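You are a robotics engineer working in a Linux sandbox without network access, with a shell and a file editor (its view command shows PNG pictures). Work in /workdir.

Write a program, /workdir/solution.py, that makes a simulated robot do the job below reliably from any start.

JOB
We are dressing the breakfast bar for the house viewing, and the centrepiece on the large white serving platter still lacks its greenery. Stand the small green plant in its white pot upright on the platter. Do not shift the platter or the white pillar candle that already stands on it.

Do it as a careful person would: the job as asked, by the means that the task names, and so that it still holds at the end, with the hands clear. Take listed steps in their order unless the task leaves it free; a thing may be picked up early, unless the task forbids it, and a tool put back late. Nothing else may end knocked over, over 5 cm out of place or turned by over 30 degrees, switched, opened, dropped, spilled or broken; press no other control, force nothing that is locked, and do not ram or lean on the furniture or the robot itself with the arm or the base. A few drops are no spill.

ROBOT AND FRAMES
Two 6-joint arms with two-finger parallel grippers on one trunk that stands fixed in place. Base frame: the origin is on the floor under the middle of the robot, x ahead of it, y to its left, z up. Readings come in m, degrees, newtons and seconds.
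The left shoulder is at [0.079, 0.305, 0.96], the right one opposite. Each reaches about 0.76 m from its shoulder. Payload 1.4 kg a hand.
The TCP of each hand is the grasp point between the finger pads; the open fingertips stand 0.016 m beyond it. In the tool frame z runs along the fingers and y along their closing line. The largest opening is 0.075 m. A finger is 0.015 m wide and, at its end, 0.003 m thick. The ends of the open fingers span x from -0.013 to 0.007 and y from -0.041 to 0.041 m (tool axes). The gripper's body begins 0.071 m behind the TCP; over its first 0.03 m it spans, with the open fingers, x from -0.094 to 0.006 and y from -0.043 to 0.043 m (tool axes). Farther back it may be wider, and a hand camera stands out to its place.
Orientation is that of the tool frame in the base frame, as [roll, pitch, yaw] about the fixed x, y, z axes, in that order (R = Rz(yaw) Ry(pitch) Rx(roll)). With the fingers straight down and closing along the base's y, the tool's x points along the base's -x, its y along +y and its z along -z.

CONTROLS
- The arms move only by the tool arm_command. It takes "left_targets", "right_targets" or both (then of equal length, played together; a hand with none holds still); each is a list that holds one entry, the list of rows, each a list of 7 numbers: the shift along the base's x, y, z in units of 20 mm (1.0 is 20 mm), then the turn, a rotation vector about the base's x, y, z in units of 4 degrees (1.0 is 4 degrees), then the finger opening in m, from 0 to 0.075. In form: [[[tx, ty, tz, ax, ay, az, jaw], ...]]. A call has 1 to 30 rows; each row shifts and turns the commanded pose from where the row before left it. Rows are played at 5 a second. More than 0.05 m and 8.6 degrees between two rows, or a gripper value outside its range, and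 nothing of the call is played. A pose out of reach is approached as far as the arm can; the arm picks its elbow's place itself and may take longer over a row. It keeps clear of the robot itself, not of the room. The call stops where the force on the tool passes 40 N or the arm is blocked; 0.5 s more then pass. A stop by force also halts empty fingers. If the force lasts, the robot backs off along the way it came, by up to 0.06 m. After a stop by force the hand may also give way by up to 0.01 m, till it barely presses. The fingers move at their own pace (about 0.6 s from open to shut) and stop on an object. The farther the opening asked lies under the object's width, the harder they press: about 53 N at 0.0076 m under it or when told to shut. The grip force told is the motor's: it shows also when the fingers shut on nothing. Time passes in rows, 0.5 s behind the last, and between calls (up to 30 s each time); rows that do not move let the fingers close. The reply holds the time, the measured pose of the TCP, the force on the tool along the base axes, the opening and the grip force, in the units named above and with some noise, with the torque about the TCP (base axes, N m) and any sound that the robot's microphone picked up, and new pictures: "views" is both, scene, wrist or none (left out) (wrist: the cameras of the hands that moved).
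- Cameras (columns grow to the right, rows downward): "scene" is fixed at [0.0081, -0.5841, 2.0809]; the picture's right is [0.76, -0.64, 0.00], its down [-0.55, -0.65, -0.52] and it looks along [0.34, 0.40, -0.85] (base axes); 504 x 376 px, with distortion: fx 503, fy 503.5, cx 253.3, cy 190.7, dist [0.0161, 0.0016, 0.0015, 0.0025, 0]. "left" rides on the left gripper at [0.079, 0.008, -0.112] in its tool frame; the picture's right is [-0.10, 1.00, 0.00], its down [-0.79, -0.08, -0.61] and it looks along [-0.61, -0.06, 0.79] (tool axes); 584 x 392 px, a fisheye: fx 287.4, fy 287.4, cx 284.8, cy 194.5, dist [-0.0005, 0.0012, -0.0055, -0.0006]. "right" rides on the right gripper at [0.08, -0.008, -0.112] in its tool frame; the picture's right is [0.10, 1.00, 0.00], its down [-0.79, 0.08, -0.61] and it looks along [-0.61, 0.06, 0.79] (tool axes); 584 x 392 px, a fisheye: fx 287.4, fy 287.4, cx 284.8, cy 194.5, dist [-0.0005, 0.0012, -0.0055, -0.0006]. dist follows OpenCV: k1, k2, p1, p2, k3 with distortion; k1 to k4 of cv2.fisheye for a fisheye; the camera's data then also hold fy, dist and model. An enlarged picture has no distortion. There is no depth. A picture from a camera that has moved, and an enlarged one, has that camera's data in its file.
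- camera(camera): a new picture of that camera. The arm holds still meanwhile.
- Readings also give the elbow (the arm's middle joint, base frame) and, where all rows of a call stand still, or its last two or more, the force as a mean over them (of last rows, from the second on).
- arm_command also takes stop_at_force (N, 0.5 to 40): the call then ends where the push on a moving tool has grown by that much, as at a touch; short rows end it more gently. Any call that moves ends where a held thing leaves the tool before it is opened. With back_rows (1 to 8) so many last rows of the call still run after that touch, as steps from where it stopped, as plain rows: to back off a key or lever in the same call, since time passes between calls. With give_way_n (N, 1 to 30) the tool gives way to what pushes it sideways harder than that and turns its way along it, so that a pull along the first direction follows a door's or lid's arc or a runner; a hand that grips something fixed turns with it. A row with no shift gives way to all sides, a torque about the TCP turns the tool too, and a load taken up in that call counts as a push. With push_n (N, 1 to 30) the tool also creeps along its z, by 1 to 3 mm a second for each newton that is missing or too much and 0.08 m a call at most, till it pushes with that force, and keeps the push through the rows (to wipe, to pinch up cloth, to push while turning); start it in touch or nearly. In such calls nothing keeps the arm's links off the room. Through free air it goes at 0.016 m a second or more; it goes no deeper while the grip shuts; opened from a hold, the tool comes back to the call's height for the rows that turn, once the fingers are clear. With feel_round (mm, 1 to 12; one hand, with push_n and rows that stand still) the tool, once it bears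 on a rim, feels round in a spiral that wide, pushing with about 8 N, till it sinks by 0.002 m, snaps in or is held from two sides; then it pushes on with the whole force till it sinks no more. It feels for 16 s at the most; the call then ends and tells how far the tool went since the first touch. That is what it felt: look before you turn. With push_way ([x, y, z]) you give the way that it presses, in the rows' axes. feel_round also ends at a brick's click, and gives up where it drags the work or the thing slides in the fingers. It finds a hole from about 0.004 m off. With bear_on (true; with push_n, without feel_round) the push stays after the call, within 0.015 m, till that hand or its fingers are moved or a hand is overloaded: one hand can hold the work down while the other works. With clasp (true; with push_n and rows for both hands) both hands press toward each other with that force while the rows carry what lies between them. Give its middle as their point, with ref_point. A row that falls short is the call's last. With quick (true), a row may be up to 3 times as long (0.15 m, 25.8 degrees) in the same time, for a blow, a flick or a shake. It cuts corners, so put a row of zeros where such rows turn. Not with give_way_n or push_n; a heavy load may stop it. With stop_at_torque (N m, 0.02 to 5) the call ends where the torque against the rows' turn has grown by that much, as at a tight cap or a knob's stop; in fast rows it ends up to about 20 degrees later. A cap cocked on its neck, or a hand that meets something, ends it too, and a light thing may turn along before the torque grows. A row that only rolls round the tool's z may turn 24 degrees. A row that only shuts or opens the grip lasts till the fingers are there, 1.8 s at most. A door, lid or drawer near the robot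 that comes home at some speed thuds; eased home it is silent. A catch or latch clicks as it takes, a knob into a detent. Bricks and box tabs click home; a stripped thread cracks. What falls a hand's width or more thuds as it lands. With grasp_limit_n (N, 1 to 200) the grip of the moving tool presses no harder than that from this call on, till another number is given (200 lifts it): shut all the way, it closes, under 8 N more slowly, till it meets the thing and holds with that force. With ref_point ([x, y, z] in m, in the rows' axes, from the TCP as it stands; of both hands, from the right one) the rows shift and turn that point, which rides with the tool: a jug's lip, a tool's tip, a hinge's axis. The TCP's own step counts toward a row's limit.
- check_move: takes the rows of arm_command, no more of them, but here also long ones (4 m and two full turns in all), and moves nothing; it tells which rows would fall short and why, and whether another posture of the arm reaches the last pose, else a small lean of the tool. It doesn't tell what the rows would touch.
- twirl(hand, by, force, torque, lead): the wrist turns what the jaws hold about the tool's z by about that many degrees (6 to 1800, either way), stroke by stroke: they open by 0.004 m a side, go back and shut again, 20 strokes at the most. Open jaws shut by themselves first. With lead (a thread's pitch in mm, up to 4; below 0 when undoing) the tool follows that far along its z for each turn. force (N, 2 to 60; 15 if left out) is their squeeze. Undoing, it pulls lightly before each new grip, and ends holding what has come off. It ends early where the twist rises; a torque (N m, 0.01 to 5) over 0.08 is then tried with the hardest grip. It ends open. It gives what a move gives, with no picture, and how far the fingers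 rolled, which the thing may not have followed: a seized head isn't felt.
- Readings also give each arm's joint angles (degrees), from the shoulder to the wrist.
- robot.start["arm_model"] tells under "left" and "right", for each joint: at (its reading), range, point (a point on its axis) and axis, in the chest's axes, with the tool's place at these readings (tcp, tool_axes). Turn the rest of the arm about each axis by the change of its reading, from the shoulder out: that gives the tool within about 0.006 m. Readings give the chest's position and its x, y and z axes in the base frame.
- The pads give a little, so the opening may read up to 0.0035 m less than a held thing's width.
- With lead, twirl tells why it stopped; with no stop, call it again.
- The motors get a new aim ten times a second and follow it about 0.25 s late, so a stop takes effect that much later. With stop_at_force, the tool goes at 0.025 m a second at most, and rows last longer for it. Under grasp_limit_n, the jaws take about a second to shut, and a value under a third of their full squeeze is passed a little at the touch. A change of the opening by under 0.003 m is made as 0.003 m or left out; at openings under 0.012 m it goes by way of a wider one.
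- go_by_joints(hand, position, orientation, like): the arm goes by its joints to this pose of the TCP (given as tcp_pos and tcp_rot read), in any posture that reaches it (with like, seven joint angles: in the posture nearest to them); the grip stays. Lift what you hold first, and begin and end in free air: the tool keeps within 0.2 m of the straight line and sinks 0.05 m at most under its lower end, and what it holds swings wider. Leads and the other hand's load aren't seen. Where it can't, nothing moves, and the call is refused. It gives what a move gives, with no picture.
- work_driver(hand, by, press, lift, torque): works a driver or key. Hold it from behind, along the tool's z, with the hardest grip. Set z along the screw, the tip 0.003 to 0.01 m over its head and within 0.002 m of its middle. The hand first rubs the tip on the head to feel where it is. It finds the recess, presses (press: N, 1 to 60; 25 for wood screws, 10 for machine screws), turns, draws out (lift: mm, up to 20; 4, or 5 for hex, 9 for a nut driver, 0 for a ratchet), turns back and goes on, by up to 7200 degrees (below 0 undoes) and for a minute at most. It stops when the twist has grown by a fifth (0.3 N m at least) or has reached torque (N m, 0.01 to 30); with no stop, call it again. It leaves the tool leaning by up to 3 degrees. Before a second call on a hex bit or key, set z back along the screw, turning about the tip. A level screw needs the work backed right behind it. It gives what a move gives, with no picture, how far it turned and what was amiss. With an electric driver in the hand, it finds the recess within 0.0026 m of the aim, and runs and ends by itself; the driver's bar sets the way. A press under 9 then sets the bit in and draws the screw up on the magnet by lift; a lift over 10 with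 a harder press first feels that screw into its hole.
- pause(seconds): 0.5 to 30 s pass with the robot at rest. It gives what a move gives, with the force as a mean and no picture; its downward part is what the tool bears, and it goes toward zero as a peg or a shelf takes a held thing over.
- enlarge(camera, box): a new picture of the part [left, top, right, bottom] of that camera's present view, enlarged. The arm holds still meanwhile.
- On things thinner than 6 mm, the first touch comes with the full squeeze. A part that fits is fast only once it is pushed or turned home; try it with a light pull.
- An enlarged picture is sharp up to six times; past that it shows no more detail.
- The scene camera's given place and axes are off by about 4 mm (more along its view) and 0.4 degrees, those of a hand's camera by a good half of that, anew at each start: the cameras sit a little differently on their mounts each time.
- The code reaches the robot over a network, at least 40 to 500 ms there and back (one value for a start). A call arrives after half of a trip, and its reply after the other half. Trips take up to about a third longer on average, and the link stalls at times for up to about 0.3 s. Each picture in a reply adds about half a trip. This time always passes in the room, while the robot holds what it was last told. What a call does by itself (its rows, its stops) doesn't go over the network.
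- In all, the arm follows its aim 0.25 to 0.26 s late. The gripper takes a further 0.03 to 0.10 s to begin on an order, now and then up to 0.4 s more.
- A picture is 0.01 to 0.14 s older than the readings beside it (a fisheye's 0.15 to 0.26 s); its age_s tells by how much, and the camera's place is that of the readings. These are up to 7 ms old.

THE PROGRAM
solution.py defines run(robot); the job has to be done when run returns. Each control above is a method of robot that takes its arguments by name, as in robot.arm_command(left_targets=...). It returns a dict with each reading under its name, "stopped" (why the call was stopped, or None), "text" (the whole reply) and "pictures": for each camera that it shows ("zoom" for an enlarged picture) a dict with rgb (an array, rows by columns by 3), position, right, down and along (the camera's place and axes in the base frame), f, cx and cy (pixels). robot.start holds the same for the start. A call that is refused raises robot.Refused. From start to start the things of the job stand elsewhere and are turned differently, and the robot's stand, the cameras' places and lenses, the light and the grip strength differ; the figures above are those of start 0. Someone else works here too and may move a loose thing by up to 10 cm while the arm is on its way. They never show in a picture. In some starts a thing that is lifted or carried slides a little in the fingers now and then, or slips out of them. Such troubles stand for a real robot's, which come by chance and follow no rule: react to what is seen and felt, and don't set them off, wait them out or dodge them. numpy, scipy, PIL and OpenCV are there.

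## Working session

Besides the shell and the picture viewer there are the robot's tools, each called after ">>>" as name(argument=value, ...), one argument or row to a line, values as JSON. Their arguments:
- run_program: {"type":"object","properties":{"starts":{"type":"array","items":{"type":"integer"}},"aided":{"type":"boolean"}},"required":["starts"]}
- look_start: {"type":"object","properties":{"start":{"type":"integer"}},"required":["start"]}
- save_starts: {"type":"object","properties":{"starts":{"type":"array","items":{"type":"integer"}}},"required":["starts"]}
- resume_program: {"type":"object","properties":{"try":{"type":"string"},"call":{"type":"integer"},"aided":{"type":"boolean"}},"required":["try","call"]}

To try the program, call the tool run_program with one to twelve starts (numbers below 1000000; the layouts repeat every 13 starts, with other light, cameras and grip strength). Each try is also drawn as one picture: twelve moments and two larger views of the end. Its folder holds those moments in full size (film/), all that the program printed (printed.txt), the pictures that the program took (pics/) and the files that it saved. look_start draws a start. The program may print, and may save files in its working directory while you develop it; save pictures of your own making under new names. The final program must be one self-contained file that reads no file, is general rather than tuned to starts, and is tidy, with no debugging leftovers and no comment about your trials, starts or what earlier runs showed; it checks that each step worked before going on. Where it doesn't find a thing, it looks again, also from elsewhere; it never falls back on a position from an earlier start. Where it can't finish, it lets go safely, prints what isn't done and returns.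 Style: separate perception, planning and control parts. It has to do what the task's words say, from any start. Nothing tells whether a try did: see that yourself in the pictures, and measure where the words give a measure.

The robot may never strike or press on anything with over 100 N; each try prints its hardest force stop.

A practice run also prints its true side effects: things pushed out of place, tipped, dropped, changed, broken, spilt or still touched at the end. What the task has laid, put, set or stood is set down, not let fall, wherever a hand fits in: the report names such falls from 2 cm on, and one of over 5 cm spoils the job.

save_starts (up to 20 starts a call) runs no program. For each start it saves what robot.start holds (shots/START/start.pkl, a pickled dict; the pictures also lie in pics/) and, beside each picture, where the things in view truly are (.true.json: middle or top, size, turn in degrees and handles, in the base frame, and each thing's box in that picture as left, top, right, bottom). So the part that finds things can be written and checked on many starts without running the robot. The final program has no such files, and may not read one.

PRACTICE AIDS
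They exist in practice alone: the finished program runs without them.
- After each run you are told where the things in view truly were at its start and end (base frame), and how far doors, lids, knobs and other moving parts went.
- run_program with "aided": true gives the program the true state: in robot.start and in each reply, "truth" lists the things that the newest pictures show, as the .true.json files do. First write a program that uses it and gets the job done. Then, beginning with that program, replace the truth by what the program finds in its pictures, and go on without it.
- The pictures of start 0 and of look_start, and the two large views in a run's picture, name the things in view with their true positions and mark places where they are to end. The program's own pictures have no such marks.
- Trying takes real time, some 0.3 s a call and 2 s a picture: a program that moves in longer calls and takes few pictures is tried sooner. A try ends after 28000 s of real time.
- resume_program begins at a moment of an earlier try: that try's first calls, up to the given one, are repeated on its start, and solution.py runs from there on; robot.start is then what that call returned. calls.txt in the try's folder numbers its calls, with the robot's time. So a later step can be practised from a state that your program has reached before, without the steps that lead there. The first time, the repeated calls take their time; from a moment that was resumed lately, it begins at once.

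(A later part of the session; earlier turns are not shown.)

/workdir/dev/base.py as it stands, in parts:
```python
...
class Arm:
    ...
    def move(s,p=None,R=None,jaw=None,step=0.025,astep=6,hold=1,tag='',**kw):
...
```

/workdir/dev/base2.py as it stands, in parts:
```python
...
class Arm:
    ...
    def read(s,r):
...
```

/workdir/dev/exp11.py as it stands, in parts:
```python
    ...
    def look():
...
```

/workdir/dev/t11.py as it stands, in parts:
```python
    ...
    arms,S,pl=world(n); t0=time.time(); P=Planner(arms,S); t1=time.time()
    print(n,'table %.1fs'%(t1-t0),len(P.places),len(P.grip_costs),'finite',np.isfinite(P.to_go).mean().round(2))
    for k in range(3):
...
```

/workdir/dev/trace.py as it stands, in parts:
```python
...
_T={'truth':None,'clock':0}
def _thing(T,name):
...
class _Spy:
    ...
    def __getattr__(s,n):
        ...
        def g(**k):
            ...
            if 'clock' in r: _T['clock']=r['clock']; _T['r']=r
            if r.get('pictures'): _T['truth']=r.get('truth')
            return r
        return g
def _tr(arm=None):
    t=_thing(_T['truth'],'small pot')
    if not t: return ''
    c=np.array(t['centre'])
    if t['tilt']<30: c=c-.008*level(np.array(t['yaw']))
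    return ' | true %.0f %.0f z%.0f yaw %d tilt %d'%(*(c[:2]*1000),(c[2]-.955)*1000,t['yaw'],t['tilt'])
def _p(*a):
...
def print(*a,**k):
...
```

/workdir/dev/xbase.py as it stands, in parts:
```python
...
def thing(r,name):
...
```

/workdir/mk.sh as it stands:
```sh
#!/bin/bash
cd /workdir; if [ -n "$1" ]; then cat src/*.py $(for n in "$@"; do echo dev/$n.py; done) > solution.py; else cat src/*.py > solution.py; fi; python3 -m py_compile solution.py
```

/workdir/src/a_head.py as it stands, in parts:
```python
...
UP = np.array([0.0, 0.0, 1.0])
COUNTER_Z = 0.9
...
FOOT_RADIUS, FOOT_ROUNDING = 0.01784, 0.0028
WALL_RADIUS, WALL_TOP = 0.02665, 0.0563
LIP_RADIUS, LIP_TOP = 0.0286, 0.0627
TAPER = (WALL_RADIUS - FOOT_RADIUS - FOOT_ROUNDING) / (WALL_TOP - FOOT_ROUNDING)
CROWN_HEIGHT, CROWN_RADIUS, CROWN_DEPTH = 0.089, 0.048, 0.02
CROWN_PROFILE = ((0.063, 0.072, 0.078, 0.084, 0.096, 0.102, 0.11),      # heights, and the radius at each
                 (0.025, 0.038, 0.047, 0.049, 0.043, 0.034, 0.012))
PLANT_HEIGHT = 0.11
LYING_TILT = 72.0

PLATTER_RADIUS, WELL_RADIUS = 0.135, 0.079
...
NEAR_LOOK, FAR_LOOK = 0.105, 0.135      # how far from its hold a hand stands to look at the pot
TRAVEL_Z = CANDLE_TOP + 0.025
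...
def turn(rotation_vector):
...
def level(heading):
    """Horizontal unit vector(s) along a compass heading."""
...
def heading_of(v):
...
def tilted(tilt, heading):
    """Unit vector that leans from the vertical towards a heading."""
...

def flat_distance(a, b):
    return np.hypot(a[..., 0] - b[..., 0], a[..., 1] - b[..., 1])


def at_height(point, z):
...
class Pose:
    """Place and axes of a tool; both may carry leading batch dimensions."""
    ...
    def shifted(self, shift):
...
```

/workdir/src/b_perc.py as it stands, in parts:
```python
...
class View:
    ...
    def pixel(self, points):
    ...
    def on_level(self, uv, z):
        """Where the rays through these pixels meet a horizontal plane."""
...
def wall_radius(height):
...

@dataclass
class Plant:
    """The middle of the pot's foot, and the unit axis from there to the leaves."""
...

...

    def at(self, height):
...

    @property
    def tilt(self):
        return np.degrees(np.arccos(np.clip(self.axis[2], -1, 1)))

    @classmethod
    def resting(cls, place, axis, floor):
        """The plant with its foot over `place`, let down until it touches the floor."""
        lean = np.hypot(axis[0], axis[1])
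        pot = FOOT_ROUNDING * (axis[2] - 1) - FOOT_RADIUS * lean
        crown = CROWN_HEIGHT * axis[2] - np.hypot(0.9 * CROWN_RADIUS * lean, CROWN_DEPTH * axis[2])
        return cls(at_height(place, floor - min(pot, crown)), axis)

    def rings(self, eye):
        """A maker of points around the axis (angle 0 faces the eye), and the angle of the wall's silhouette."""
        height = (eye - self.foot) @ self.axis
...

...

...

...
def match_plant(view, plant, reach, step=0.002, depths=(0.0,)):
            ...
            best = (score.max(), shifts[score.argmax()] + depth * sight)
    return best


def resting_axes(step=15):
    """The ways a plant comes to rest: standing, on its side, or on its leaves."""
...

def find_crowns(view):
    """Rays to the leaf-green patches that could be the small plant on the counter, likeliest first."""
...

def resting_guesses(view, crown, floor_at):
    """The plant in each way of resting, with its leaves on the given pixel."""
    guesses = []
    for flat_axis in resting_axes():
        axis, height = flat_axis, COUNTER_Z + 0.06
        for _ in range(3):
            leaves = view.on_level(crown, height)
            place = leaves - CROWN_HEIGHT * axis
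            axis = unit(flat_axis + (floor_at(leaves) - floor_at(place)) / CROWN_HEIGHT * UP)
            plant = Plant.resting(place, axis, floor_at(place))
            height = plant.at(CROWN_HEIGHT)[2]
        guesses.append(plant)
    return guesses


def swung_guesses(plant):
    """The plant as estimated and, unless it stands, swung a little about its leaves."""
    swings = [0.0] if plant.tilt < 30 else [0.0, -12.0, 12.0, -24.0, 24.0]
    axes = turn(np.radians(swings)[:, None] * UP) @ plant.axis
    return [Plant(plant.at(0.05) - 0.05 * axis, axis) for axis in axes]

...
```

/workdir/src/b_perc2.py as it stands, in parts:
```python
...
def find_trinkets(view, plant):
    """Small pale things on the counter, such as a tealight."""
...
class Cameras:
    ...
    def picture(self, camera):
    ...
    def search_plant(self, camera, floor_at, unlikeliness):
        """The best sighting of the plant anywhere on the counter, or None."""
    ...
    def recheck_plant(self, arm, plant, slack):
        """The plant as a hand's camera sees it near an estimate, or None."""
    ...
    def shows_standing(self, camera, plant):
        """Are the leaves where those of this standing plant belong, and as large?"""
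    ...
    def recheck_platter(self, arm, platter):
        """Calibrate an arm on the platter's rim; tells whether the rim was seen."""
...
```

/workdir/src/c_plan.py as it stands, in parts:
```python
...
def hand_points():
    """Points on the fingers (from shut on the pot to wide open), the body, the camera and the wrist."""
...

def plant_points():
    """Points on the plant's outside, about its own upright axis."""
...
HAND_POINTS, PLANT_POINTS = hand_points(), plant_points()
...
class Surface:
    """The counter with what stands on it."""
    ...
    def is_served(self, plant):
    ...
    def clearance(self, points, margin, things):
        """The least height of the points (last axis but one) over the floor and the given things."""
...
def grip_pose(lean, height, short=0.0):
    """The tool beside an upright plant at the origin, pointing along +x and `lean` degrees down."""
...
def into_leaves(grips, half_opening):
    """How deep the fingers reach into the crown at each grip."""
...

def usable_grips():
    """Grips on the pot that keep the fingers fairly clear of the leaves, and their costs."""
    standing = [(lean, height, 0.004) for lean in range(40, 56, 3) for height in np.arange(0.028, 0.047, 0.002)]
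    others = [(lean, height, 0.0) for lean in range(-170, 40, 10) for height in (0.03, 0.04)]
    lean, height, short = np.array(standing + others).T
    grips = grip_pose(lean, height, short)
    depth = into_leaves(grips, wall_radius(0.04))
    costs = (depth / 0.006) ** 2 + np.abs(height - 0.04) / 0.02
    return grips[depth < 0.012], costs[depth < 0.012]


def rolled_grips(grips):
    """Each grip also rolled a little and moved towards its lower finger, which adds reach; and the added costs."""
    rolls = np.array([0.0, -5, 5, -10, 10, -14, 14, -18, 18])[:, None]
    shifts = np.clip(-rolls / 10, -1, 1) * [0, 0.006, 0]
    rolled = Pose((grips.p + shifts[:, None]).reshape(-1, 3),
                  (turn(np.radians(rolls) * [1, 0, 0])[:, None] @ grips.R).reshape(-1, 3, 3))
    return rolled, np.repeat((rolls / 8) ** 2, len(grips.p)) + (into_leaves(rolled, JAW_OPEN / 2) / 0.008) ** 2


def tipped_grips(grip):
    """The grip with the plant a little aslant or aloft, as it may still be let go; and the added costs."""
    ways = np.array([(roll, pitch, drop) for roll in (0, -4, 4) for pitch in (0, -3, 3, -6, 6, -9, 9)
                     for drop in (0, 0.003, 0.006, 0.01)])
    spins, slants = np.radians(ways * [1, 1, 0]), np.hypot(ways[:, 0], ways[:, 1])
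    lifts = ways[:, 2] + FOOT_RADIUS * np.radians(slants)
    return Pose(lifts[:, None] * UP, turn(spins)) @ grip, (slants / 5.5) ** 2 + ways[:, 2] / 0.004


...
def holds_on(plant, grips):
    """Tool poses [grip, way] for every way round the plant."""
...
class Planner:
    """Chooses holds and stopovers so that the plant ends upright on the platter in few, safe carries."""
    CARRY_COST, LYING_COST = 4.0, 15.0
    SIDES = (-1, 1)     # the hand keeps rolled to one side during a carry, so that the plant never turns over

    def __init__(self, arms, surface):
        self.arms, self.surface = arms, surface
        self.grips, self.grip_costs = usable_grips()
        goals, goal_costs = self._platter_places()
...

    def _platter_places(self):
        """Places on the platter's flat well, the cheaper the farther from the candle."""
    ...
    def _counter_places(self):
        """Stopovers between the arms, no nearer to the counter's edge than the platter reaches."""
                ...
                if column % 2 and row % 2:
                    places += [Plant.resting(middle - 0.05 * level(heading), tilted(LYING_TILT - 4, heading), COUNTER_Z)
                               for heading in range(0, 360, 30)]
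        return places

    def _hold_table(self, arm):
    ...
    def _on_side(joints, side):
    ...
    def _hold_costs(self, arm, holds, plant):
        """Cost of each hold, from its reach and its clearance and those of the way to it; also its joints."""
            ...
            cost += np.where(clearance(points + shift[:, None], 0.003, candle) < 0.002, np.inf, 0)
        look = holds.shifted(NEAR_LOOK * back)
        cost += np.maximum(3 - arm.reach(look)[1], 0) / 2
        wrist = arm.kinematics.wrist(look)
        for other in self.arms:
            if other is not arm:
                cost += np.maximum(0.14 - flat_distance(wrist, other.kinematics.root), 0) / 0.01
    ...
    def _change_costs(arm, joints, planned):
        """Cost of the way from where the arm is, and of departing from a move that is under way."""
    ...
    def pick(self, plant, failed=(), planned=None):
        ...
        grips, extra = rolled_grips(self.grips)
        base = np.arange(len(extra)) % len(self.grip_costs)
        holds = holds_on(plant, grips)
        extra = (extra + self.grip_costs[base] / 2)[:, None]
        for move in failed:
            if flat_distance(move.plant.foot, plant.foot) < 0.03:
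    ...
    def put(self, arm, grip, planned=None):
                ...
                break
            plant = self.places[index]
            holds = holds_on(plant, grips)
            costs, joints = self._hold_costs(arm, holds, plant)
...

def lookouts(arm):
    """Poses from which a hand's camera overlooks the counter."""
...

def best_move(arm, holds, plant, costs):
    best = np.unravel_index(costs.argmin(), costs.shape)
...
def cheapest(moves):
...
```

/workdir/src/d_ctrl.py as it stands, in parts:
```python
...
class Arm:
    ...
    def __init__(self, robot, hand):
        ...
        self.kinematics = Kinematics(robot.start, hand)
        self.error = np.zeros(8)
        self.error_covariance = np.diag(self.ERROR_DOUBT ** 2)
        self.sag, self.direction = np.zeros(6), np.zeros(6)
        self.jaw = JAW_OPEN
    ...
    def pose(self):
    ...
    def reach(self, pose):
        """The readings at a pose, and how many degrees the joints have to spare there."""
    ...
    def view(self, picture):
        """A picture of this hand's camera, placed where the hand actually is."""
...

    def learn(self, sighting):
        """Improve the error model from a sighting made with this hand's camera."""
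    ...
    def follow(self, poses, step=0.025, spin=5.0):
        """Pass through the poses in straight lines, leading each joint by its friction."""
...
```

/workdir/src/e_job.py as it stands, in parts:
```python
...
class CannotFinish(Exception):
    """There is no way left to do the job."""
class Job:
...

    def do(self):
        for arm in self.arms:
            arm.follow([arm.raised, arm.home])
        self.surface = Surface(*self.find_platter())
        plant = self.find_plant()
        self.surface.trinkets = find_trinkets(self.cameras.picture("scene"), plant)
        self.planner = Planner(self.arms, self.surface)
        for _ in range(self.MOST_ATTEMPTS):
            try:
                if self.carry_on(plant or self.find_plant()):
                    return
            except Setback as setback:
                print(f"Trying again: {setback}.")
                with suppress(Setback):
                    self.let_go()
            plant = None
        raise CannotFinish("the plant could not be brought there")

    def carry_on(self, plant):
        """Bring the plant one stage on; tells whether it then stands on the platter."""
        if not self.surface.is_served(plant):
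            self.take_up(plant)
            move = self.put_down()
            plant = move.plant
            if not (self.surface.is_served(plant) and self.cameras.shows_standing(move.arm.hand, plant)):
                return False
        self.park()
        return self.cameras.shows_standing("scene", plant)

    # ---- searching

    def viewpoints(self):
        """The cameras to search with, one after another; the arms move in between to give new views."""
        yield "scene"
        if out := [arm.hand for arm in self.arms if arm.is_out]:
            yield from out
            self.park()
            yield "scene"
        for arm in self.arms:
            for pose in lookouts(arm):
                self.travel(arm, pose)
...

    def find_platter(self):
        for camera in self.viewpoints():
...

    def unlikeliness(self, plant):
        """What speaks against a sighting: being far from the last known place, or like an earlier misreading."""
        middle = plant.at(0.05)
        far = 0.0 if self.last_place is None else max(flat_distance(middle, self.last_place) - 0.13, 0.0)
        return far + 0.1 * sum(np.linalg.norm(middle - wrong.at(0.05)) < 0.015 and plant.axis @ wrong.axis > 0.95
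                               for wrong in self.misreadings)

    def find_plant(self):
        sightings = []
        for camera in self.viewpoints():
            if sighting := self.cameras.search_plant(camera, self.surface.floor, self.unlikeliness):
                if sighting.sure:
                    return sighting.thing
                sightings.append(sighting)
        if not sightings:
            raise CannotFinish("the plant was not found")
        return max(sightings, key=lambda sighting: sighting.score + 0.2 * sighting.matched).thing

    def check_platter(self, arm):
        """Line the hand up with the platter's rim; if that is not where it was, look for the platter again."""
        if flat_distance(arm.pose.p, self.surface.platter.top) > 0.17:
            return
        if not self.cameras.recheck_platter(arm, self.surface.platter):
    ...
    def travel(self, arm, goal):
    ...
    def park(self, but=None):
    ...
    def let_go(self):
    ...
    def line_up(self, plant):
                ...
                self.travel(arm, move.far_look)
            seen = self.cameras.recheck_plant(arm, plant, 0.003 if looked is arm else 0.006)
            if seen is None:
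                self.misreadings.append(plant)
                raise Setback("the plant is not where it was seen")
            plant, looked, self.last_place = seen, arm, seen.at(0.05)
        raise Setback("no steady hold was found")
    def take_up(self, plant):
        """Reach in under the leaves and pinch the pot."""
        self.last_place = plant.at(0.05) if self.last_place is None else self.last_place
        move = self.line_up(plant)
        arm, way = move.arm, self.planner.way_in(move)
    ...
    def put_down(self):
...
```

View /workdir/dev/t.png

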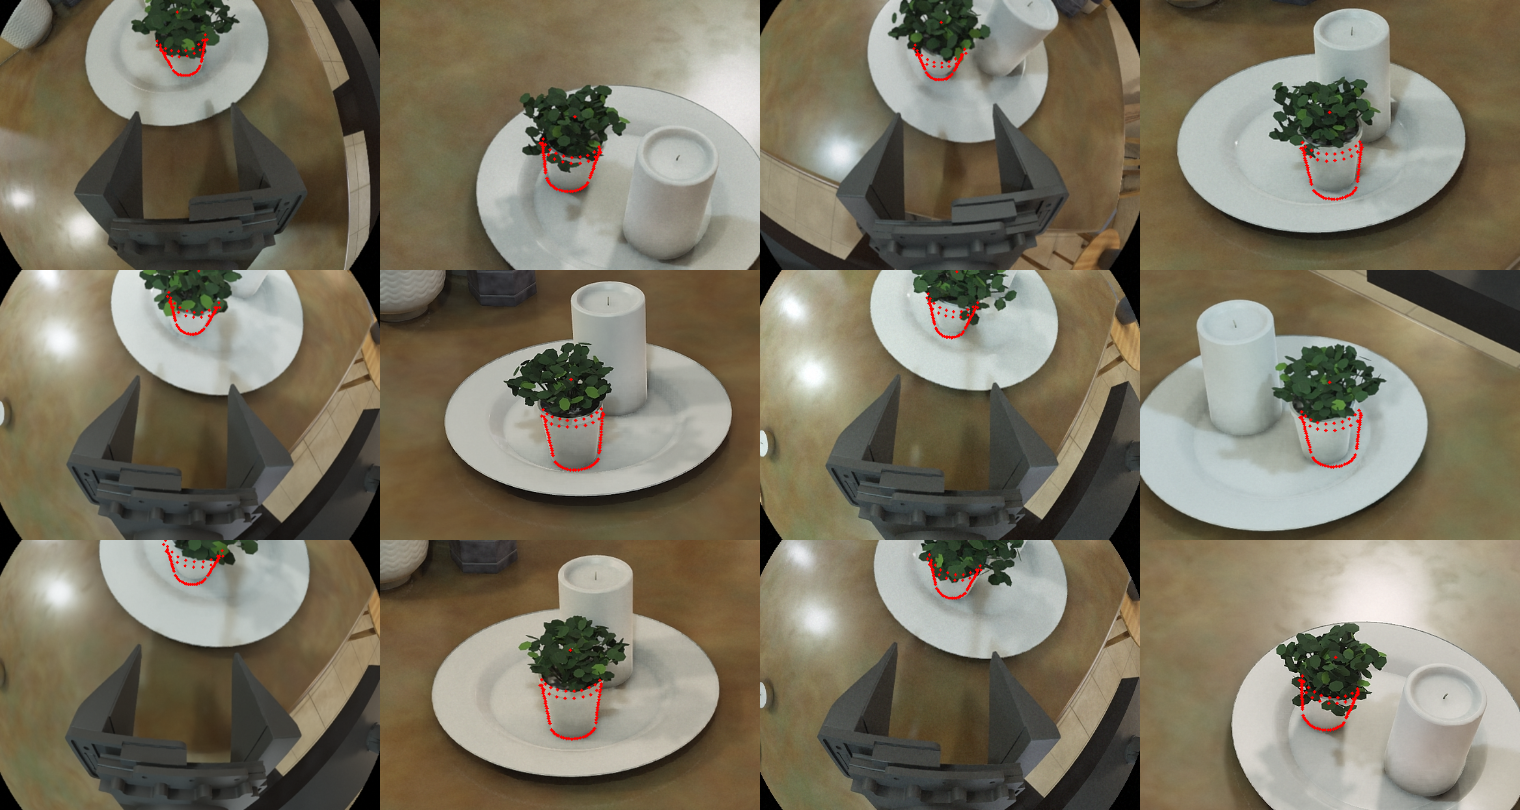

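```bash
cd /workdir && python3 - <<'E'
import re
def sub(f,a,b,n=1):
    s=open(f).read(); assert s.count(a)>=1,(f,a); 
    if n==1: assert s.count(a)==1,(f,a,s.count(a))
    open(f,'w').write(s.replace(a,b))
def between(f,a,b,new):
    s=open(f).read(); i=s.index(a); j=s.index(b,i) if b else len(s); open(f,'w').write(s[:i]+new+s[j:])
A,B,B2,C,D,J=['src/'+n+'.py' for n in 'a_head b_perc b_perc2 c_plan d_ctrl e_job'.split()]
sub(A,"CROWN_HEIGHT, CROWN_RADIUS, CROWN_DEPTH = 0.089, 0.048, 0.02","CROWN_HEIGHT, CROWN_RADIUS = 0.089, 0.048")
sub(A,"PLANT_HEIGHT = 0.11\nLYING_TILT = 72.0\n","PLANT_MIDDLE, PLANT_HEIGHT = 0.05, 0.11\n")
sub(B,'''@dataclass
class Plant:''','''def plant_points(bushiness):
    """Points on an upright plant's outside, with the leaves reaching out by this share of their mean."""
    pot = [(0.0, FOOT_RADIUS), *((z, wall_radius(z)) for z in (FOOT_ROUNDING, 0.015, 0.03)), (WALL_TOP, LIP_RADIUS)]
    crown = [(z, bushiness * radius) for z, radius in zip(*CROWN_PROFILE)]
    return np.vstack([radius * level(np.arange(0, 360, 30)) + z * UP for z, radius in pot + crown[2:]])


@dataclass
class Plant:''')
between(B,"    @classmethod\n    def resting","    def rings",'''    @property
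    def middle(self):
        return self.at(PLANT_MIDDLE)

    @classmethod
    def resting(cls, middle, leans, floor_at):
        """The plant let down onto the floor under `middle`, with the lean (tilt, heading) that takes it lowest."""
        frames = Rotation.from_euler("yz", leans, degrees=True).as_matrix()
        points = Pose(at_height(middle, 0.0), frames).points(plant_points(0.9) - PLANT_MIDDLE * UP)
        heights = (floor_at(points) - points[..., 2]).max(1)
        axis = frames[heights.argmin(), :, 2]
        return cls(at_height(middle, heights.min()) - PLANT_MIDDLE * axis, axis)

''')
between(B,"def resting_axes","def find_crowns",'''def ways_to_rest():
    """Standing, on its side or on its leaves: for each way, the leans (tilt, heading) that a plant may have."""
    standing = [(tilt, heading) for tilt in (0, 6, 12, 18) for heading in range(0, 360, 30)]
    lying = [[(tilt, heading) for tilt in range(52, 112, 2)] for heading in range(0, 360, 15)]
    return [standing, *lying, [(180, 0)], *([(162, heading)] for heading in range(0, 360, 60))]


def resting_leeway(plant, slack):
    """How far a resting plant may shift and turn from an estimate (columns of twists)."""
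    if plant.tilt < 3:
        return np.diag([slack, slack, 0.0005, 0.003, 0.003, 0.003])
    if plant.tilt > 30 and plant.foot[2] < COUNTER_Z + 0.022:
        return np.diag([1.5 * slack, 1.5 * slack, 0.001, 0.06, 0.06, 0.3])
    if plant.tilt < 120:
        return np.diag([1.5 * slack, 1.5 * slack, 0.003, 0.1, 0.1, 0.3])
    return np.diag([1.5 * slack, 1.5 * slack, 0.004, 0.2, 0.2, 0.2])


''')
between(B,"def resting_guesses","@dataclass\nclass Crown",'''def resting_guesses(view, crown, floor_at):
    """The plant in each way of resting, with its leaves on the given pixel."""
    guesses = []
    for leans in ways_to_rest():
        plant = Plant.resting(view.on_level(crown, COUNTER_Z + 0.06), leans, floor_at)
        for _ in range(3):
            leaves = plant.at(CROWN_HEIGHT)
            plant = Plant.resting(plant.middle + view.on_level(crown, leaves[2]) - leaves, leans, floor_at)
        guesses.append(plant)
    return guesses


def swung_guesses(plant):
    """The plant as estimated and, unless it stands, swung a little about its middle."""
    swings = [0.0] if plant.tilt < 30 else [0.0, -12.0, 12.0, -24.0, 24.0]
    axes = turn(np.radians(swings)[:, None] * UP) @ plant.axis
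    return [Plant(plant.middle - PLANT_MIDDLE * axis, axis) for axis in axes]


''')
# planning
between(C,"def plant_points","@dataclass\nclass Surface",'''HAND_POINTS, PLANT_POINTS = hand_points(), plant_points(1.12)
HAND_CAMERA = np.array([[0.08, 0.0, -0.112]])


''')
between(C,"def usable_grips","def rolled_grips",'''def usable_grips():
    """Grips on the pot that keep the fingers fairly clear of the leaves."""
    upright = [(lean, height, 0.004) for lean in range(34, 56, 3) for height in np.arange(0.028, 0.047, 0.002)]
    others = [(lean, height, 0.0) for lean in range(-170, 40, 10) for height in (0.03, 0.04)]
    grips = grip_pose(*np.array(upright + others).T)
    return grips[into_leaves(grips, wall_radius(0.04)) < 0.012]


def grip_costs(grips, plant):
    """Fingers that press on the leaves push a standing plant along; a lying one cannot give way to them."""
    tolerated = 0.006 if plant.tilt < 30 else 0.0025
    return (into_leaves(grips, wall_radius(0.04)) / tolerated) ** 2 + np.abs(grips.p[:, 2] - 0.04) / 0.02


def release_costs(slants, drops):
    """The cost of letting the plant go a little aslant or aloft."""
    return (slants / 5.5) ** 2 + drops / 0.004


def release_table(grips):
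    """[held, posed]: the cost of letting go with the hand posed as for another grip."""
    slants = np.arccos(np.clip(grips.R[..., 2] @ grips.R[..., 2].T, -1, 1))
    drops = grips.p[:, 2] - grips.p[:, 2, None] - FOOT_RADIUS * slants
    costs = release_costs(np.degrees(slants), np.maximum(drops, 0))
    return np.where((np.degrees(slants) < 10) & (drops > -0.0015), costs, np.inf)


''')
sub(C,"(slants / 5.5) ** 2 + ways[:, 2] / 0.004","release_costs(slants, ways[:, 2])")
between(C,"        self.grips, self.grip_costs = usable_grips()","    def _platter_places",'''        self.grips = usable_grips()
        goals, goal_costs = self._platter_places()
        stopovers = self._counter_places()
        self.places = goals + stopovers
        holding = np.array([self._hold_table(arm) for arm in arms])     # [arm, side, place, grip]
        gripping = np.array([grip_costs(self.grips, plant) + self.LYING_COST * (plant.tilt > 30) for plant in stopovers])
        releasing = release_table(self.grips)
        self.to_go = np.concatenate([goal_costs, np.full(len(stopovers), np.inf)])
        for _ in range(4):
            posed = (holding + self.to_go[:, None]).min(2)
            self.once_held = (posed[:, :, None] + releasing).min(-1) + self.CARRY_COST
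            taking = holding[:, :, len(goals):] + gripping + self.once_held[:, :, None]
            self.to_go[len(goals):] = taking.min((0, 1, 3))

''')
sub(C,'''                    places += [Plant.resting(middle - 0.05 * level(heading), tilted(LYING_TILT - 4, heading), COUNTER_Z)
                               for heading in range(0, 360, 30)]
        return places
''','''                    places += [Plant.resting(middle, [(self.LYING_TILTS[0], heading)], self.surface.floor)
                               for heading in range(0, 360, 30)]
        return places

    def _ways_to_leave(self, place):
        """A place as planned and, if the plant is to lie there, also with the pot held higher; and the added costs."""
        if place.tilt < 30:
            return [(place, 0.0)]
        return [(Plant.resting(place.middle, [(tilt, heading_of(place.axis))], self.surface.floor), 3.0 * index)
                for index, tilt in enumerate(self.LYING_TILTS)]
''')
sub(C,"    SIDES = (-1, 1) ","    LYING_TILTS = (68, 83, 98, 113)\n    SIDES = (-1, 1) ")
sub(C,'''        look = holds.shifted(NEAR_LOOK * back)
        cost += np.maximum(3 - arm.reach(look)[1], 0) / 2
''','''        look = holds.shifted(NEAR_LOOK * back)
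        cost += np.maximum(3 - arm.reach(look)[1], 0) / 2 + (holds.R[:, 2, 1] / 0.35) ** 2
        sight_line = plant.at(0.02) + np.linspace(0.3, 0.7, 5)[:, None] * (look.points(HAND_CAMERA) - plant.at(0.02))
        cost += 10.0 * (clearance(sight_line - 0.02 * UP, 0.0, candle) < -0.01)
''')
sub(C,'''        base = np.arange(len(extra)) % len(self.grip_costs)
        holds = holds_on(plant, grips)
        extra = (extra + self.grip_costs[base] / 2)[:, None]
''','''        base = np.arange(len(extra)) % len(self.grips.p)
        holds = holds_on(plant, grips)
        extra = (extra + grip_costs(self.grips, plant)[base])[:, None]
''')
between(C,"            plant = self.places[index]\n","        return best\n",'''            for plant, added in self._ways_to_leave(self.places[index]):
                holds = holds_on(plant, grips)
                costs, joints = self._hold_costs(arm, holds, plant)
                costs += np.where(np.any([self._on_side(joints, side) for side in sides], 0), 0, np.inf)
                costs += extra[:, None] + self._change_costs(arm, joints, planned) + to_go[index] + added
                best = cheapest([best, best_move(arm, holds, plant, costs)])
''')
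between(C,"def lookouts(arm):","def best_move",'''def lookout(arm, place):
    """A pose from which a hand's camera looks down on a place."""
    root = arm.kinematics.root
    heading, distance = heading_of(place - root), np.clip(flat_distance(place, root) - 0.05, 0.25, 0.46)
    return Pose(at_height(root + distance * level(heading), TRAVEL_Z + 0.025),
                turn(np.radians(heading + 180) * UP) @ grip_pose(94, 0).R)


def patrol(arm):
    """Places on the counter that an arm looks over when there is no better hint."""
    root = arm.kinematics.root
    return [root + 0.4 * level(-np.copysign(heading, root[1])) for heading in (15, 50)]


''')
# control
sub(D,'''    def learn(self, sighting):''','''    def doubt_anew(self):
        """Let the next sightings overrule what has been learnt so far."""
        self.error_covariance = np.diag(self.ERROR_DOUBT ** 2)

    def learn(self, sighting):''')
sub(D,'''        self.error = np.zeros(8)
        self.error_covariance = np.diag(self.ERROR_DOUBT ** 2)
''','''        self.error, self.error_covariance = np.zeros(8), np.diag(self.ERROR_DOUBT ** 2)
''')
# job
between(J,"    def do(self):","    def find_platter",'''    def do(self):
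        for _ in range(self.MOST_ATTEMPTS):
            try:
                if self.carry_on(self.find_plant() if self.planner else self.survey()):
                    return
            except Setback as setback:
                print(f"Trying again: {setback}.")
                with suppress(Setback):
                    self.let_go()
                for arm in self.arms:
                    arm.doubt_anew()
        raise CannotFinish("the plant could not be brought there")

    def survey(self):
        """Clear the view, find everything on the counter and plan for it; returns the plant."""
        for arm in self.arms:
            arm.follow([arm.raised, arm.home])
        self.surface = Surface(*self.find_platter())
        plant = self.find_plant()
        self.surface.trinkets = find_trinkets(self.cameras.picture("scene"), plant)
        self.planner = Planner(self.arms, self.surface)
        return plant

    def carry_on(self, plant):
        """Bring the plant one stage on; tells whether it then stands on the platter."""
        if not self.surface.is_served(plant):
            self.take_up(plant)
            plant = self.put_down()
        return self.surface.is_served(plant) and self.confirm(plant)

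    def confirm(self, plant):
        """Is the plant seen standing there from above, and also by the fixed camera once the hands are clear?"""
        arm = min(self.arms, key=lambda arm: flat_distance(arm.pose.p, plant.foot))
        self.travel(arm, lookout(arm, plant.foot))
        self.check_platter(arm)
        if not self.cameras.shows_standing(arm.hand, plant):
            return False
        self.park()
        return self.cameras.shows_standing("scene", plant)

    # ---- searching

    def viewpoints(self):
        """The cameras to search with, one after another; the arms move in between to give new views."""
        yield "scene"
        if any(arm.is_out for arm in self.arms):
            self.park()
            yield "scene"
        looks = [(arm, place) for arm in self.arms for place in patrol(arm)]
        if (hint := self.last_place) is not None:
            nearest_first = sorted(self.arms, key=lambda arm: flat_distance(arm.kinematics.root, hint))
            looks = [(arm, hint) for arm in nearest_first] + looks
        for arm, place in looks:
            self.travel(arm, lookout(arm, place))
            if self.surface:
                self.cameras.recheck_platter(arm, self.surface.platter)
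            yield arm.hand

''')
between(J,"    def unlikeliness","    def check_platter",'''    def unlikeliness(self, plant):
        """What speaks against a sighting: being far from the last known place, or like an earlier misreading."""
        far = 0.0 if self.last_place is None else max(flat_distance(plant.middle, self.last_place) - 0.13, 0.0)
        alike = [flat_distance(plant.middle, wrong.middle) < 0.015 and plant.axis @ wrong.axis > 0.95
                 for wrong in self.misreadings]
        return far + 0.15 * sum(alike)

    def find_plant(self):
        best = None
        for camera in self.viewpoints():
            sighting = self.cameras.search_plant(camera, self.surface.floor, self.unlikeliness)
            if sighting and (sighting.sure or best is None or sighting.score > best.score):
                best = sighting
                if self.last_place is None or flat_distance(best.thing.middle, self.last_place) < 0.13:
                    self.last_place = best.thing.middle
                if best.sure:
                    break
        if best is None:
            raise CannotFinish("the plant was not found")
        return best.thing

''')
sub(J,'''            seen = self.cameras.recheck_plant(arm, plant, 0.003 if looked is arm else 0.006)
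            if seen is None:
                self.misreadings.append(plant)
''','''            if flat_distance(plant.middle, self.surface.platter.top) < PLATTER_RADIUS + 0.03:
                self.cameras.recheck_platter(arm, self.surface.platter)
            seen = self.cameras.recheck_plant(arm, plant, 0.003 if looked is arm else 0.006)
            if seen is None:
                self.misreadings += [] if looked else [plant]
''')
sub(J,"seen, arm, seen.at(0.05)","seen, arm, seen.middle")
sub(J,"        self.last_place = plant.at(0.05) if self.last_place is None else self.last_place\n","")
sub(J,'''                self.let_go()
                return move
''','''                self.let_go()
                return move.plant
''')
E
grep -n "tilted\|LYING_TILT\b" src/*.py; sed -i 's/len(P.grip_costs)/len(P.grips.p)/' dev/t11.py; cd dev; python3 t11.py | cut -c1-150
```

```text
src/a_head.py:77:def tilted(tilt, heading):
0 table 4.7s 110 110 finite 1.0
   pick l lean 49 h 39 s 4 hd 25 pitch 48 roll 10 j6 -115 slack 2 cost 20.6 at (0.649 0.072) tilt 0/0 0.2s
   put  l lean 49 h 39 s 4 hd 36 pitch 49 roll 0 j6 -100 slack 18 cost 6.8 at (0.505 0.040) tilt 0/0 gap 15 cand 266 0.4s
   pick r lean 49 h 30 s 4 hd -24 pitch 49 roll 0 j6 -108 slack 10 cost 7.7 at (0.505 0.040) tilt 0/0 0.5s
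   put  r lean 55 h 32 s 1 hd -44 pitch 55 roll 0 j6 -104 slack 14 cost 1.9 at (0.556 -0.118) tilt 0/0 gap 5 cand 101 0.3s
1 table 4.3s 110 110 finite 1.0
   pick l lean 49 h 39 s 4 hd -57 pitch 48 roll -10 j6 115 slack 3 cost 16.8 at (0.677 0.184) tilt 0/0 0.1s
   put  l lean 49 h 40 s 4 hd -87 pitch 49 roll -4 j6 112 slack 6 cost 2.1 at (0.556 -0.018) tilt 0/0 gap 7 cand 101 0.1s
2 table 4.5s 110 110 finite 1.0
   pick l lean 46 h 38 s 4 hd -96 pitch 46 roll 0 j6 83 slack 28 cost 8.3 at (0.416 0.145) tilt 0/0 0.5s
   put  l lean 46 h 42 s 4 hd -96 pitch 46 roll -4 j6 110 slack 8 cost 2.5 at (0.513 -0.066) tilt 0/0 gap 5 cand 102 0.2s
3 table 3.9s 110 110 finite 1.0
   pick r lean 43 h 40 s 4 hd -20 pitch 43 roll 0 j6 -106 slack 12 cost 7.6 at (0.451 0.054) tilt 0/0 0.6s
   put  r lean 49 h 42 s -0 hd -48 pitch 49 roll 0 j6 -105 slack 13 cost 2.0 at (0.556 -0.168) tilt 0/0 gap 6 cand 101 0.3s
4 table 4.8s 110 110 finite 1.0
   pick l lean 43 h 40 s 4 hd -68 pitch 43 roll 0 j6 90 slack 28 cost 9.3 at (0.494 0.306) tilt 0/0 0.5s
   put  l lean 46 h 45 s 2 hd -88 pitch 46 roll -4 j6 112 slack 6 cost 3.6 at (0.563 -0.016) tilt 0/0 gap 5 cand 102 0.2s
5 table 3.8s 110 110 finite 1.0
   pick r lean 49 h 34 s 4 hd -10 pitch 49 roll -5 j6 -109 slack 9 cost 9.0 at (0.471 0.115) tilt 0/0 0.5s
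   put  r lean 52 h 35 s 2 hd -44 pitch 52 roll 0 j6 -104 slack 14 cost 1.7 at (0.556 -0.118) tilt 0/0 gap 4 cand 101 0.2s
6 table 4.8s 110 110 finite 1.0
   pick r lean 46 h 40 s 4 hd -19 pitch 46 roll -5 j6 -113 slack 5 cost 9.8 at (0.556 0.047) tilt 0/0 0.2s
   put  r lean 49 h 41 s 2 hd -52 pitch 49 roll 0 j6 -95 slack 23 cost 1.2 at (0.513 -0.166) tilt 0/0 gap 5 cand 102 0.3s
7 table 3.8s 110 110 finite 1.0
   pick l lean 43 h 40 s 4 hd -80 pitch 43 roll 0 j6 103 slack 15 cost 12.2 at (0.546 0.153) tilt 0/0 0.2s
   put  l lean 43 h 40 s 4 hd -92 pitch 43 roll 0 j6 106 slack 12 cost 6.6 at (0.505 0.040) tilt 0/0 gap 6 cand 266 0.3s
   pick r lean 49 h 30 s 4 hd -24 pitch 49 roll 0 j6 -108 slack 10 cost 7.7 at (0.505 0.040) tilt 0/0 0.3s
   put  r lean 55 h 32 s 1 hd -44 pitch 55 roll 0 j6 -104 slack 14 cost 1.9 at (0.556 -0.118) tilt 0/0 gap 5 cand 101 0.2s
8 table 3.8s 110 110 finite 1.0
   pick r lean 43 h 40 s 4 hd -24 pitch 43 roll 0 j6 -107 slack 11 cost 7.6 at (0.488 0.029) tilt 0/0 0.6s
   put  r lean 49 h 42 s -0 hd -48 pitch 49 roll 0 j6 -105 slack 13 cost 2.0 at (0.556 -0.168) tilt 0/0 gap 6 cand 101 0.4s
9 table 4.2s 110 110 finite 1.0
   pick r lean 46 h 38 s 4 hd -24 pitch 46 roll 0 j6 -105 slack 13 cost 7.5 at (0.472 0.027) tilt 0/0 0.6s
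   put  r lean 49 h 39 s 2 hd -56 pitch 49 roll 0 j6 -100 slack 18 cost 1.4 at (0.549 -0.220) tilt 0/0 gap 5 cand 100 0.3s
10 table 3.7s 110 110 finite 1.0
   pick r lean 49 h 30 s 4 hd -12 pitch 49 roll 0 j6 -109 slack 9 cost 8.0 at (0.434 0.127) tilt 0/0 0.6s
   put  r lean 55 h 32 s 1 hd -36 pitch 55 roll 0 j6 -108 slack 10 cost 2.2 at (0.549 -0.070) tilt 0/0 gap 5 cand 100 0.3s
11 table 3.6s 110 110 finite 1.0
   pick l lean 43 h 40 s 4 hd 56 pitch 43 roll 0 j6 -95 slack 23 cost 12.2 at (0.517 0.210) tilt 0/0 0.3s
   put  l lean 43 h 40 s 4 hd 40 pitch 43 roll 0 j6 -93 slack 25 cost 6.6 at (0.470 0.080) tilt 0/0 gap 6 cand 314 0.3s
   pick r lean 49 h 30 s 4 hd -20 pitch 49 roll 0 j6 -106 slack 10 cost 7.8 at (0.470 0.080) tilt 0/0 0.4s
   put  r lean 55 h 32 s 1 hd -44 pitch 55 roll 0 j6 -104 slack 14 cost 2.0 at (0.556 -0.118) tilt 0/0 gap 5 cand 101 0.2s
12 table 4.0s 110 110 finite 1.0
   pick r lean 43 h 40 s 4 hd -20 pitch 43 roll 0 j6 -115 slack 3 cost 9.6 at (0.534 0.070) tilt 0/0 0.3s
   put  r lean 49 h 42 s -0 hd -56 pitch 49 roll 0 j6 -101 slack 17 cost 2.1 at (0.563 -0.216) tilt 0/0 gap 6 cand 102 0.3s
```

```bash
cd /workdir && python3 - <<'E'
s=open('src/c_plan.py').read(); s=s.replace("np.abs(grips.p[:, 2] - 0.04) / 0.02","np.abs(grips.p[:, 2] - 0.04) / 0.01"); open('src/c_plan.py','w').write(s)
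s=open('src/a_head.py').read(); i=s.index('def tilted'); j=s.index('def flat_distance'); open('src/a_head.py','w').write(s[:i]+s[j:])
s=open('dev/trace.py').read()
s=s.replace("""            if r.get('pictures'): _T['truth']=r.get('truth')
""","""            if r.get('pictures'):
                _T['truth']=r.get('truth')
                for nm in ('platter','candle','tealight','coaster'):
                    t=_thing(_T['truth'],nm)
                    if t:
                        c=np.array(t['centre'])*1000
                        if nm in _T and np.abs(c-_T[nm]).max()>0.9: _p('MOVED',nm,c-_T[nm])
                        if nm not in _T or np.abs(c-_T[nm]).max()>0.9: _T[nm]=c
""")
open('dev/trace.py','w').write(s)
E
cat > dev/sum.sh <<'E'
#!/bin/bash
# short digest of a run's traces
for d in /workdir/runs/$1_start*; do echo "== $(basename $d)"; grep -E "MOVED|>>>|release" $d/trace.txt | sed -e 's/stopped in row.*held thing left.*/LEFT TOOL/' -e 's/Trying again: //' | cut -c1-120; done
E
chmod +x dev/sum.sh; ./mk.sh trace
```

```text
(no output)
```

>>> run_program(
  starts=[8,1,115,109,112,130,131,132],
  aided=true,
)

```text
start 8: the program ran to its end; ended at 73 s after 40 calls; force stops 0; side effects: none; picture: runs/026_start8/film.png
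truly, at the start (base frame, m): small pot plant middle [0.481, 0.025, 0.955], turned -147.0 degrees; serving platter middle [0.57, -0.22, 0.912], turned -90.0 degrees; pillar candle middle [0.57, -0.268, 0.964], turned -90.0 degrees; coaster middle [0.66, 0.26, 0.903], turned -90.0 degrees; teaspoon middle [0.715, 0.41, 0.907], turned -82.0 degrees; tealight middle [0.66, 0.14, 0.908], turned -90.0 degrees
truly, at the end (base frame, m): small pot plant middle [0.537, -0.175, 0.96], turned -177.0 degrees; serving platter middle [0.57, -0.22, 0.912], turned -90.0 degrees; pillar candle middle [0.57, -0.268, 0.964], turned -90.0 degrees
Done: the plant stands on the platter.

start 1: the program ran to its end; ended at 77 s after 44 calls; force stops 0; side effects: none; picture: runs/026_start1/film.png
truly, at the start (base frame, m): small pot plant middle [0.669, 0.183, 0.955], turned -171.0 degrees; serving platter middle [0.57, -0.07, 0.912], turned -90.0 degrees; pillar candle middle [0.57, -0.118, 0.964], turned -90.0 degrees; coaster middle [0.66, 0.41, 0.903], turned -90.0 degrees; tealight middle [0.66, 0.29, 0.908], turned -90.0 degrees; bar cupboard right door middle [0.388, 0.294, 0.492], turned to 0.0 degrees (shut 0.0, open 92.0)
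truly, at the end (base frame, m): small pot plant middle [0.554, -0.02, 0.96], turned 167.0 degrees; serving platter middle [0.57, -0.07, 0.912], turned -90.0 degrees; pillar candle middle [0.57, -0.118, 0.964], turned -90.0 degrees
truly, parts that move: bar cupboard right door turns from 0 (shut) to 92 (open) degrees: 0 at the start, 0 to 0 on the way, 0 at the end
Done: the plant stands on the platter.

start 115: the program ran to its end; ended at 125 s after 64 calls; force stops 0; side effects: none; picture: runs/026_start115/film.png
truly, at the start (base frame, m): small pot plant middle [0.515, 0.202, 0.955], turned -106.0 degrees; serving platter middle [0.57, -0.17, 0.912], turned -90.0 degrees; pillar candle middle [0.57, -0.218, 0.964], turned -90.0 degrees; coaster middle [0.66, 0.31, 0.903], turned -90.0 degrees; tealight middle [0.66, 0.19, 0.908], turned -90.0 degrees; teaspoon middle [0.715, 0.46, 0.907], turned -82.0 degrees; bar cupboard right door middle [0.388, 0.194, 0.492], turned to 0.0 degrees (shut 0.0, open 92.0)
truly, at the end (base frame, m): small pot plant middle [0.552, -0.116, 0.96], turned -146.0 degrees; serving platter middle [0.57, -0.17, 0.912], turned -90.0 degrees; pillar candle middle [0.57, -0.218, 0.964], turned -90.0 degrees
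truly, parts that move: bar cupboard right door turns from 0 (shut) to 92 (open) degrees: 0 at the start, 0 to 0 on the way, 0 at the end
Done: the plant stands on the platter.

start 109: the program ran to its end; ended at 199 s after 99 calls; force stops 0; side effects: none; picture: runs/026_start109/film.png
truly, at the start (base frame, m): small pot plant middle [0.479, 0.115, 0.955], turned 0.0 degrees; serving platter middle [0.57, -0.17, 0.912], turned -90.0 degrees; pillar candle middle [0.57, -0.218, 0.964], turned -90.0 degrees; coaster middle [0.66, 0.31, 0.903], turned -90.0 degrees; tealight middle [0.66, 0.19, 0.908], turned -90.0 degrees; teaspoon middle [0.715, 0.46, 0.907], turned -82.0 degrees; bar cupboard right door middle [0.388, 0.194, 0.492], turned to 0.0 degrees (shut 0.0, open 92.0)
truly, at the end (base frame, m): small pot plant middle [0.551, -0.125, 0.96], turned -26.0 degrees; serving platter middle [0.57, -0.17, 0.912], turned -90.0 degrees; pillar candle middle [0.57, -0.218, 0.964], turned -90.0 degrees
truly, parts that move: bar cupboard right door turns from 0 (shut) to 92 (open) degrees: 0 at the start, 0 to 0 on the way, 0 at the end
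Trying again: the plant is not where it was seen.
Trying again: stopped in row 3 (right hand): the held thing left the tool; the commanded pose is now the measured one.
Done: the plant stands on the platter.

start 112: the program ran to its end; ended at 85 s after 41 calls; force stops 0; side effects: none; picture: runs/026_start112/film.png
truly, at the start (base frame, m): small pot plant middle [0.481, 0.025, 0.955], turned -147.0 degrees; serving platter middle [0.57, -0.22, 0.912], turned -90.0 degrees; pillar candle middle [0.57, -0.268, 0.964], turned -90.0 degrees; coaster middle [0.66, 0.26, 0.903], turned -90.0 degrees; teaspoon middle [0.715, 0.41, 0.907], turned -82.0 degrees; tealight middle [0.66, 0.14, 0.908], turned -90.0 degrees
truly, at the end (base frame, m): small pot plant middle [0.548, -0.17, 0.96], turned -174.0 degrees; serving platter middle [0.57, -0.22, 0.912], turned -90.0 degrees; pillar candle middle [0.57, -0.268, 0.964], turned -90.0 degrees
Done: the plant stands on the platter.

start 130: the program ran to its end; ended at 134 s after 68 calls; force stops 0; side effects: none; picture: runs/026_start130/film.png
truly, at the start (base frame, m): small pot plant middle [0.641, 0.074, 0.955], turned 164.0 degrees; serving platter middle [0.57, -0.17, 0.912], turned -90.0 degrees; pillar candle middle [0.57, -0.218, 0.964], turned -90.0 degrees; coaster middle [0.66, 0.31, 0.903], turned -90.0 degrees; tealight middle [0.66, 0.19, 0.908], turned -90.0 degrees; teaspoon middle [0.715, 0.46, 0.907], turned -82.0 degrees; bar cupboard right door middle [0.388, 0.194, 0.492], turned to 0.0 degrees (shut 0.0, open 92.0)
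truly, at the end (base frame, m): small pot plant middle [0.55, -0.117, 0.96], turned 116.0 degrees; serving platter middle [0.57, -0.17, 0.912], turned -90.0 degrees; pillar candle middle [0.57, -0.218, 0.964], turned -90.0 degrees
truly, parts that move: bar cupboard right door turns from 0 (shut) to 92 (open) degrees: 0 at the start, 0 to 0 on the way, 0 at the end
Done: the plant stands on the platter.

start 131: the program ran to its end; ended at 164 s after 69 calls; force stops 0; side effects: none; picture: runs/026_start131/film.png
truly, at the start (base frame, m): small pot plant middle [0.669, 0.183, 0.955], turned -171.0 degrees; serving platter middle [0.57, -0.07, 0.912], turned -90.0 degrees; pillar candle middle [0.57, -0.118, 0.964], turned -90.0 degrees; coaster middle [0.66, 0.41, 0.903], turned -90.0 degrees; tealight middle [0.66, 0.29, 0.908], turned -90.0 degrees; bar cupboard right door middle [0.388, 0.294, 0.492], turned to 0.0 degrees (shut 0.0, open 92.0)
truly, at the end (base frame, m): small pot plant middle [0.555, -0.019, 0.96], turned 175.0 degrees; serving platter middle [0.57, -0.07, 0.912], turned -90.0 degrees; pillar candle middle [0.57, -0.118, 0.964], turned -90.0 degrees
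truly, parts that move: bar cupboard right door turns from 0 (shut) to 92 (open) degrees: 0 at the start, 0 to 0 on the way, 0 at the end
Done: the plant stands on the platter.

start 132: the program ran to its end; ended at 87 s after 42 calls; force stops 0; side effects: none; picture: runs/026_start132/film.png
truly, at the start (base frame, m): small pot plant middle [0.42, 0.138, 0.955], turned -64.0 degrees; serving platter middle [0.52, -0.12, 0.912], turned -90.0 degrees; pillar candle middle [0.52, -0.168, 0.964], turned -90.0 degrees; tealight middle [0.61, 0.24, 0.908], turned -90.0 degrees; coaster middle [0.61, 0.36, 0.903], turned -90.0 degrees; teaspoon middle [0.665, 0.51, 0.907], turned -82.0 degrees
truly, at the end (base frame, m): small pot plant middle [0.504, -0.079, 0.96], turned -91.0 degrees; serving platter middle [0.52, -0.12, 0.912], turned -90.0 degrees; pillar candle middle [0.52, -0.168, 0.964], turned -90.0 degrees; coaster middle [0.61, 0.36, 0.903], turned -90.0 degrees; tealight middle [0.61, 0.24, 0.908], turned -90.0 degrees
Done: the plant stands on the platter.
```

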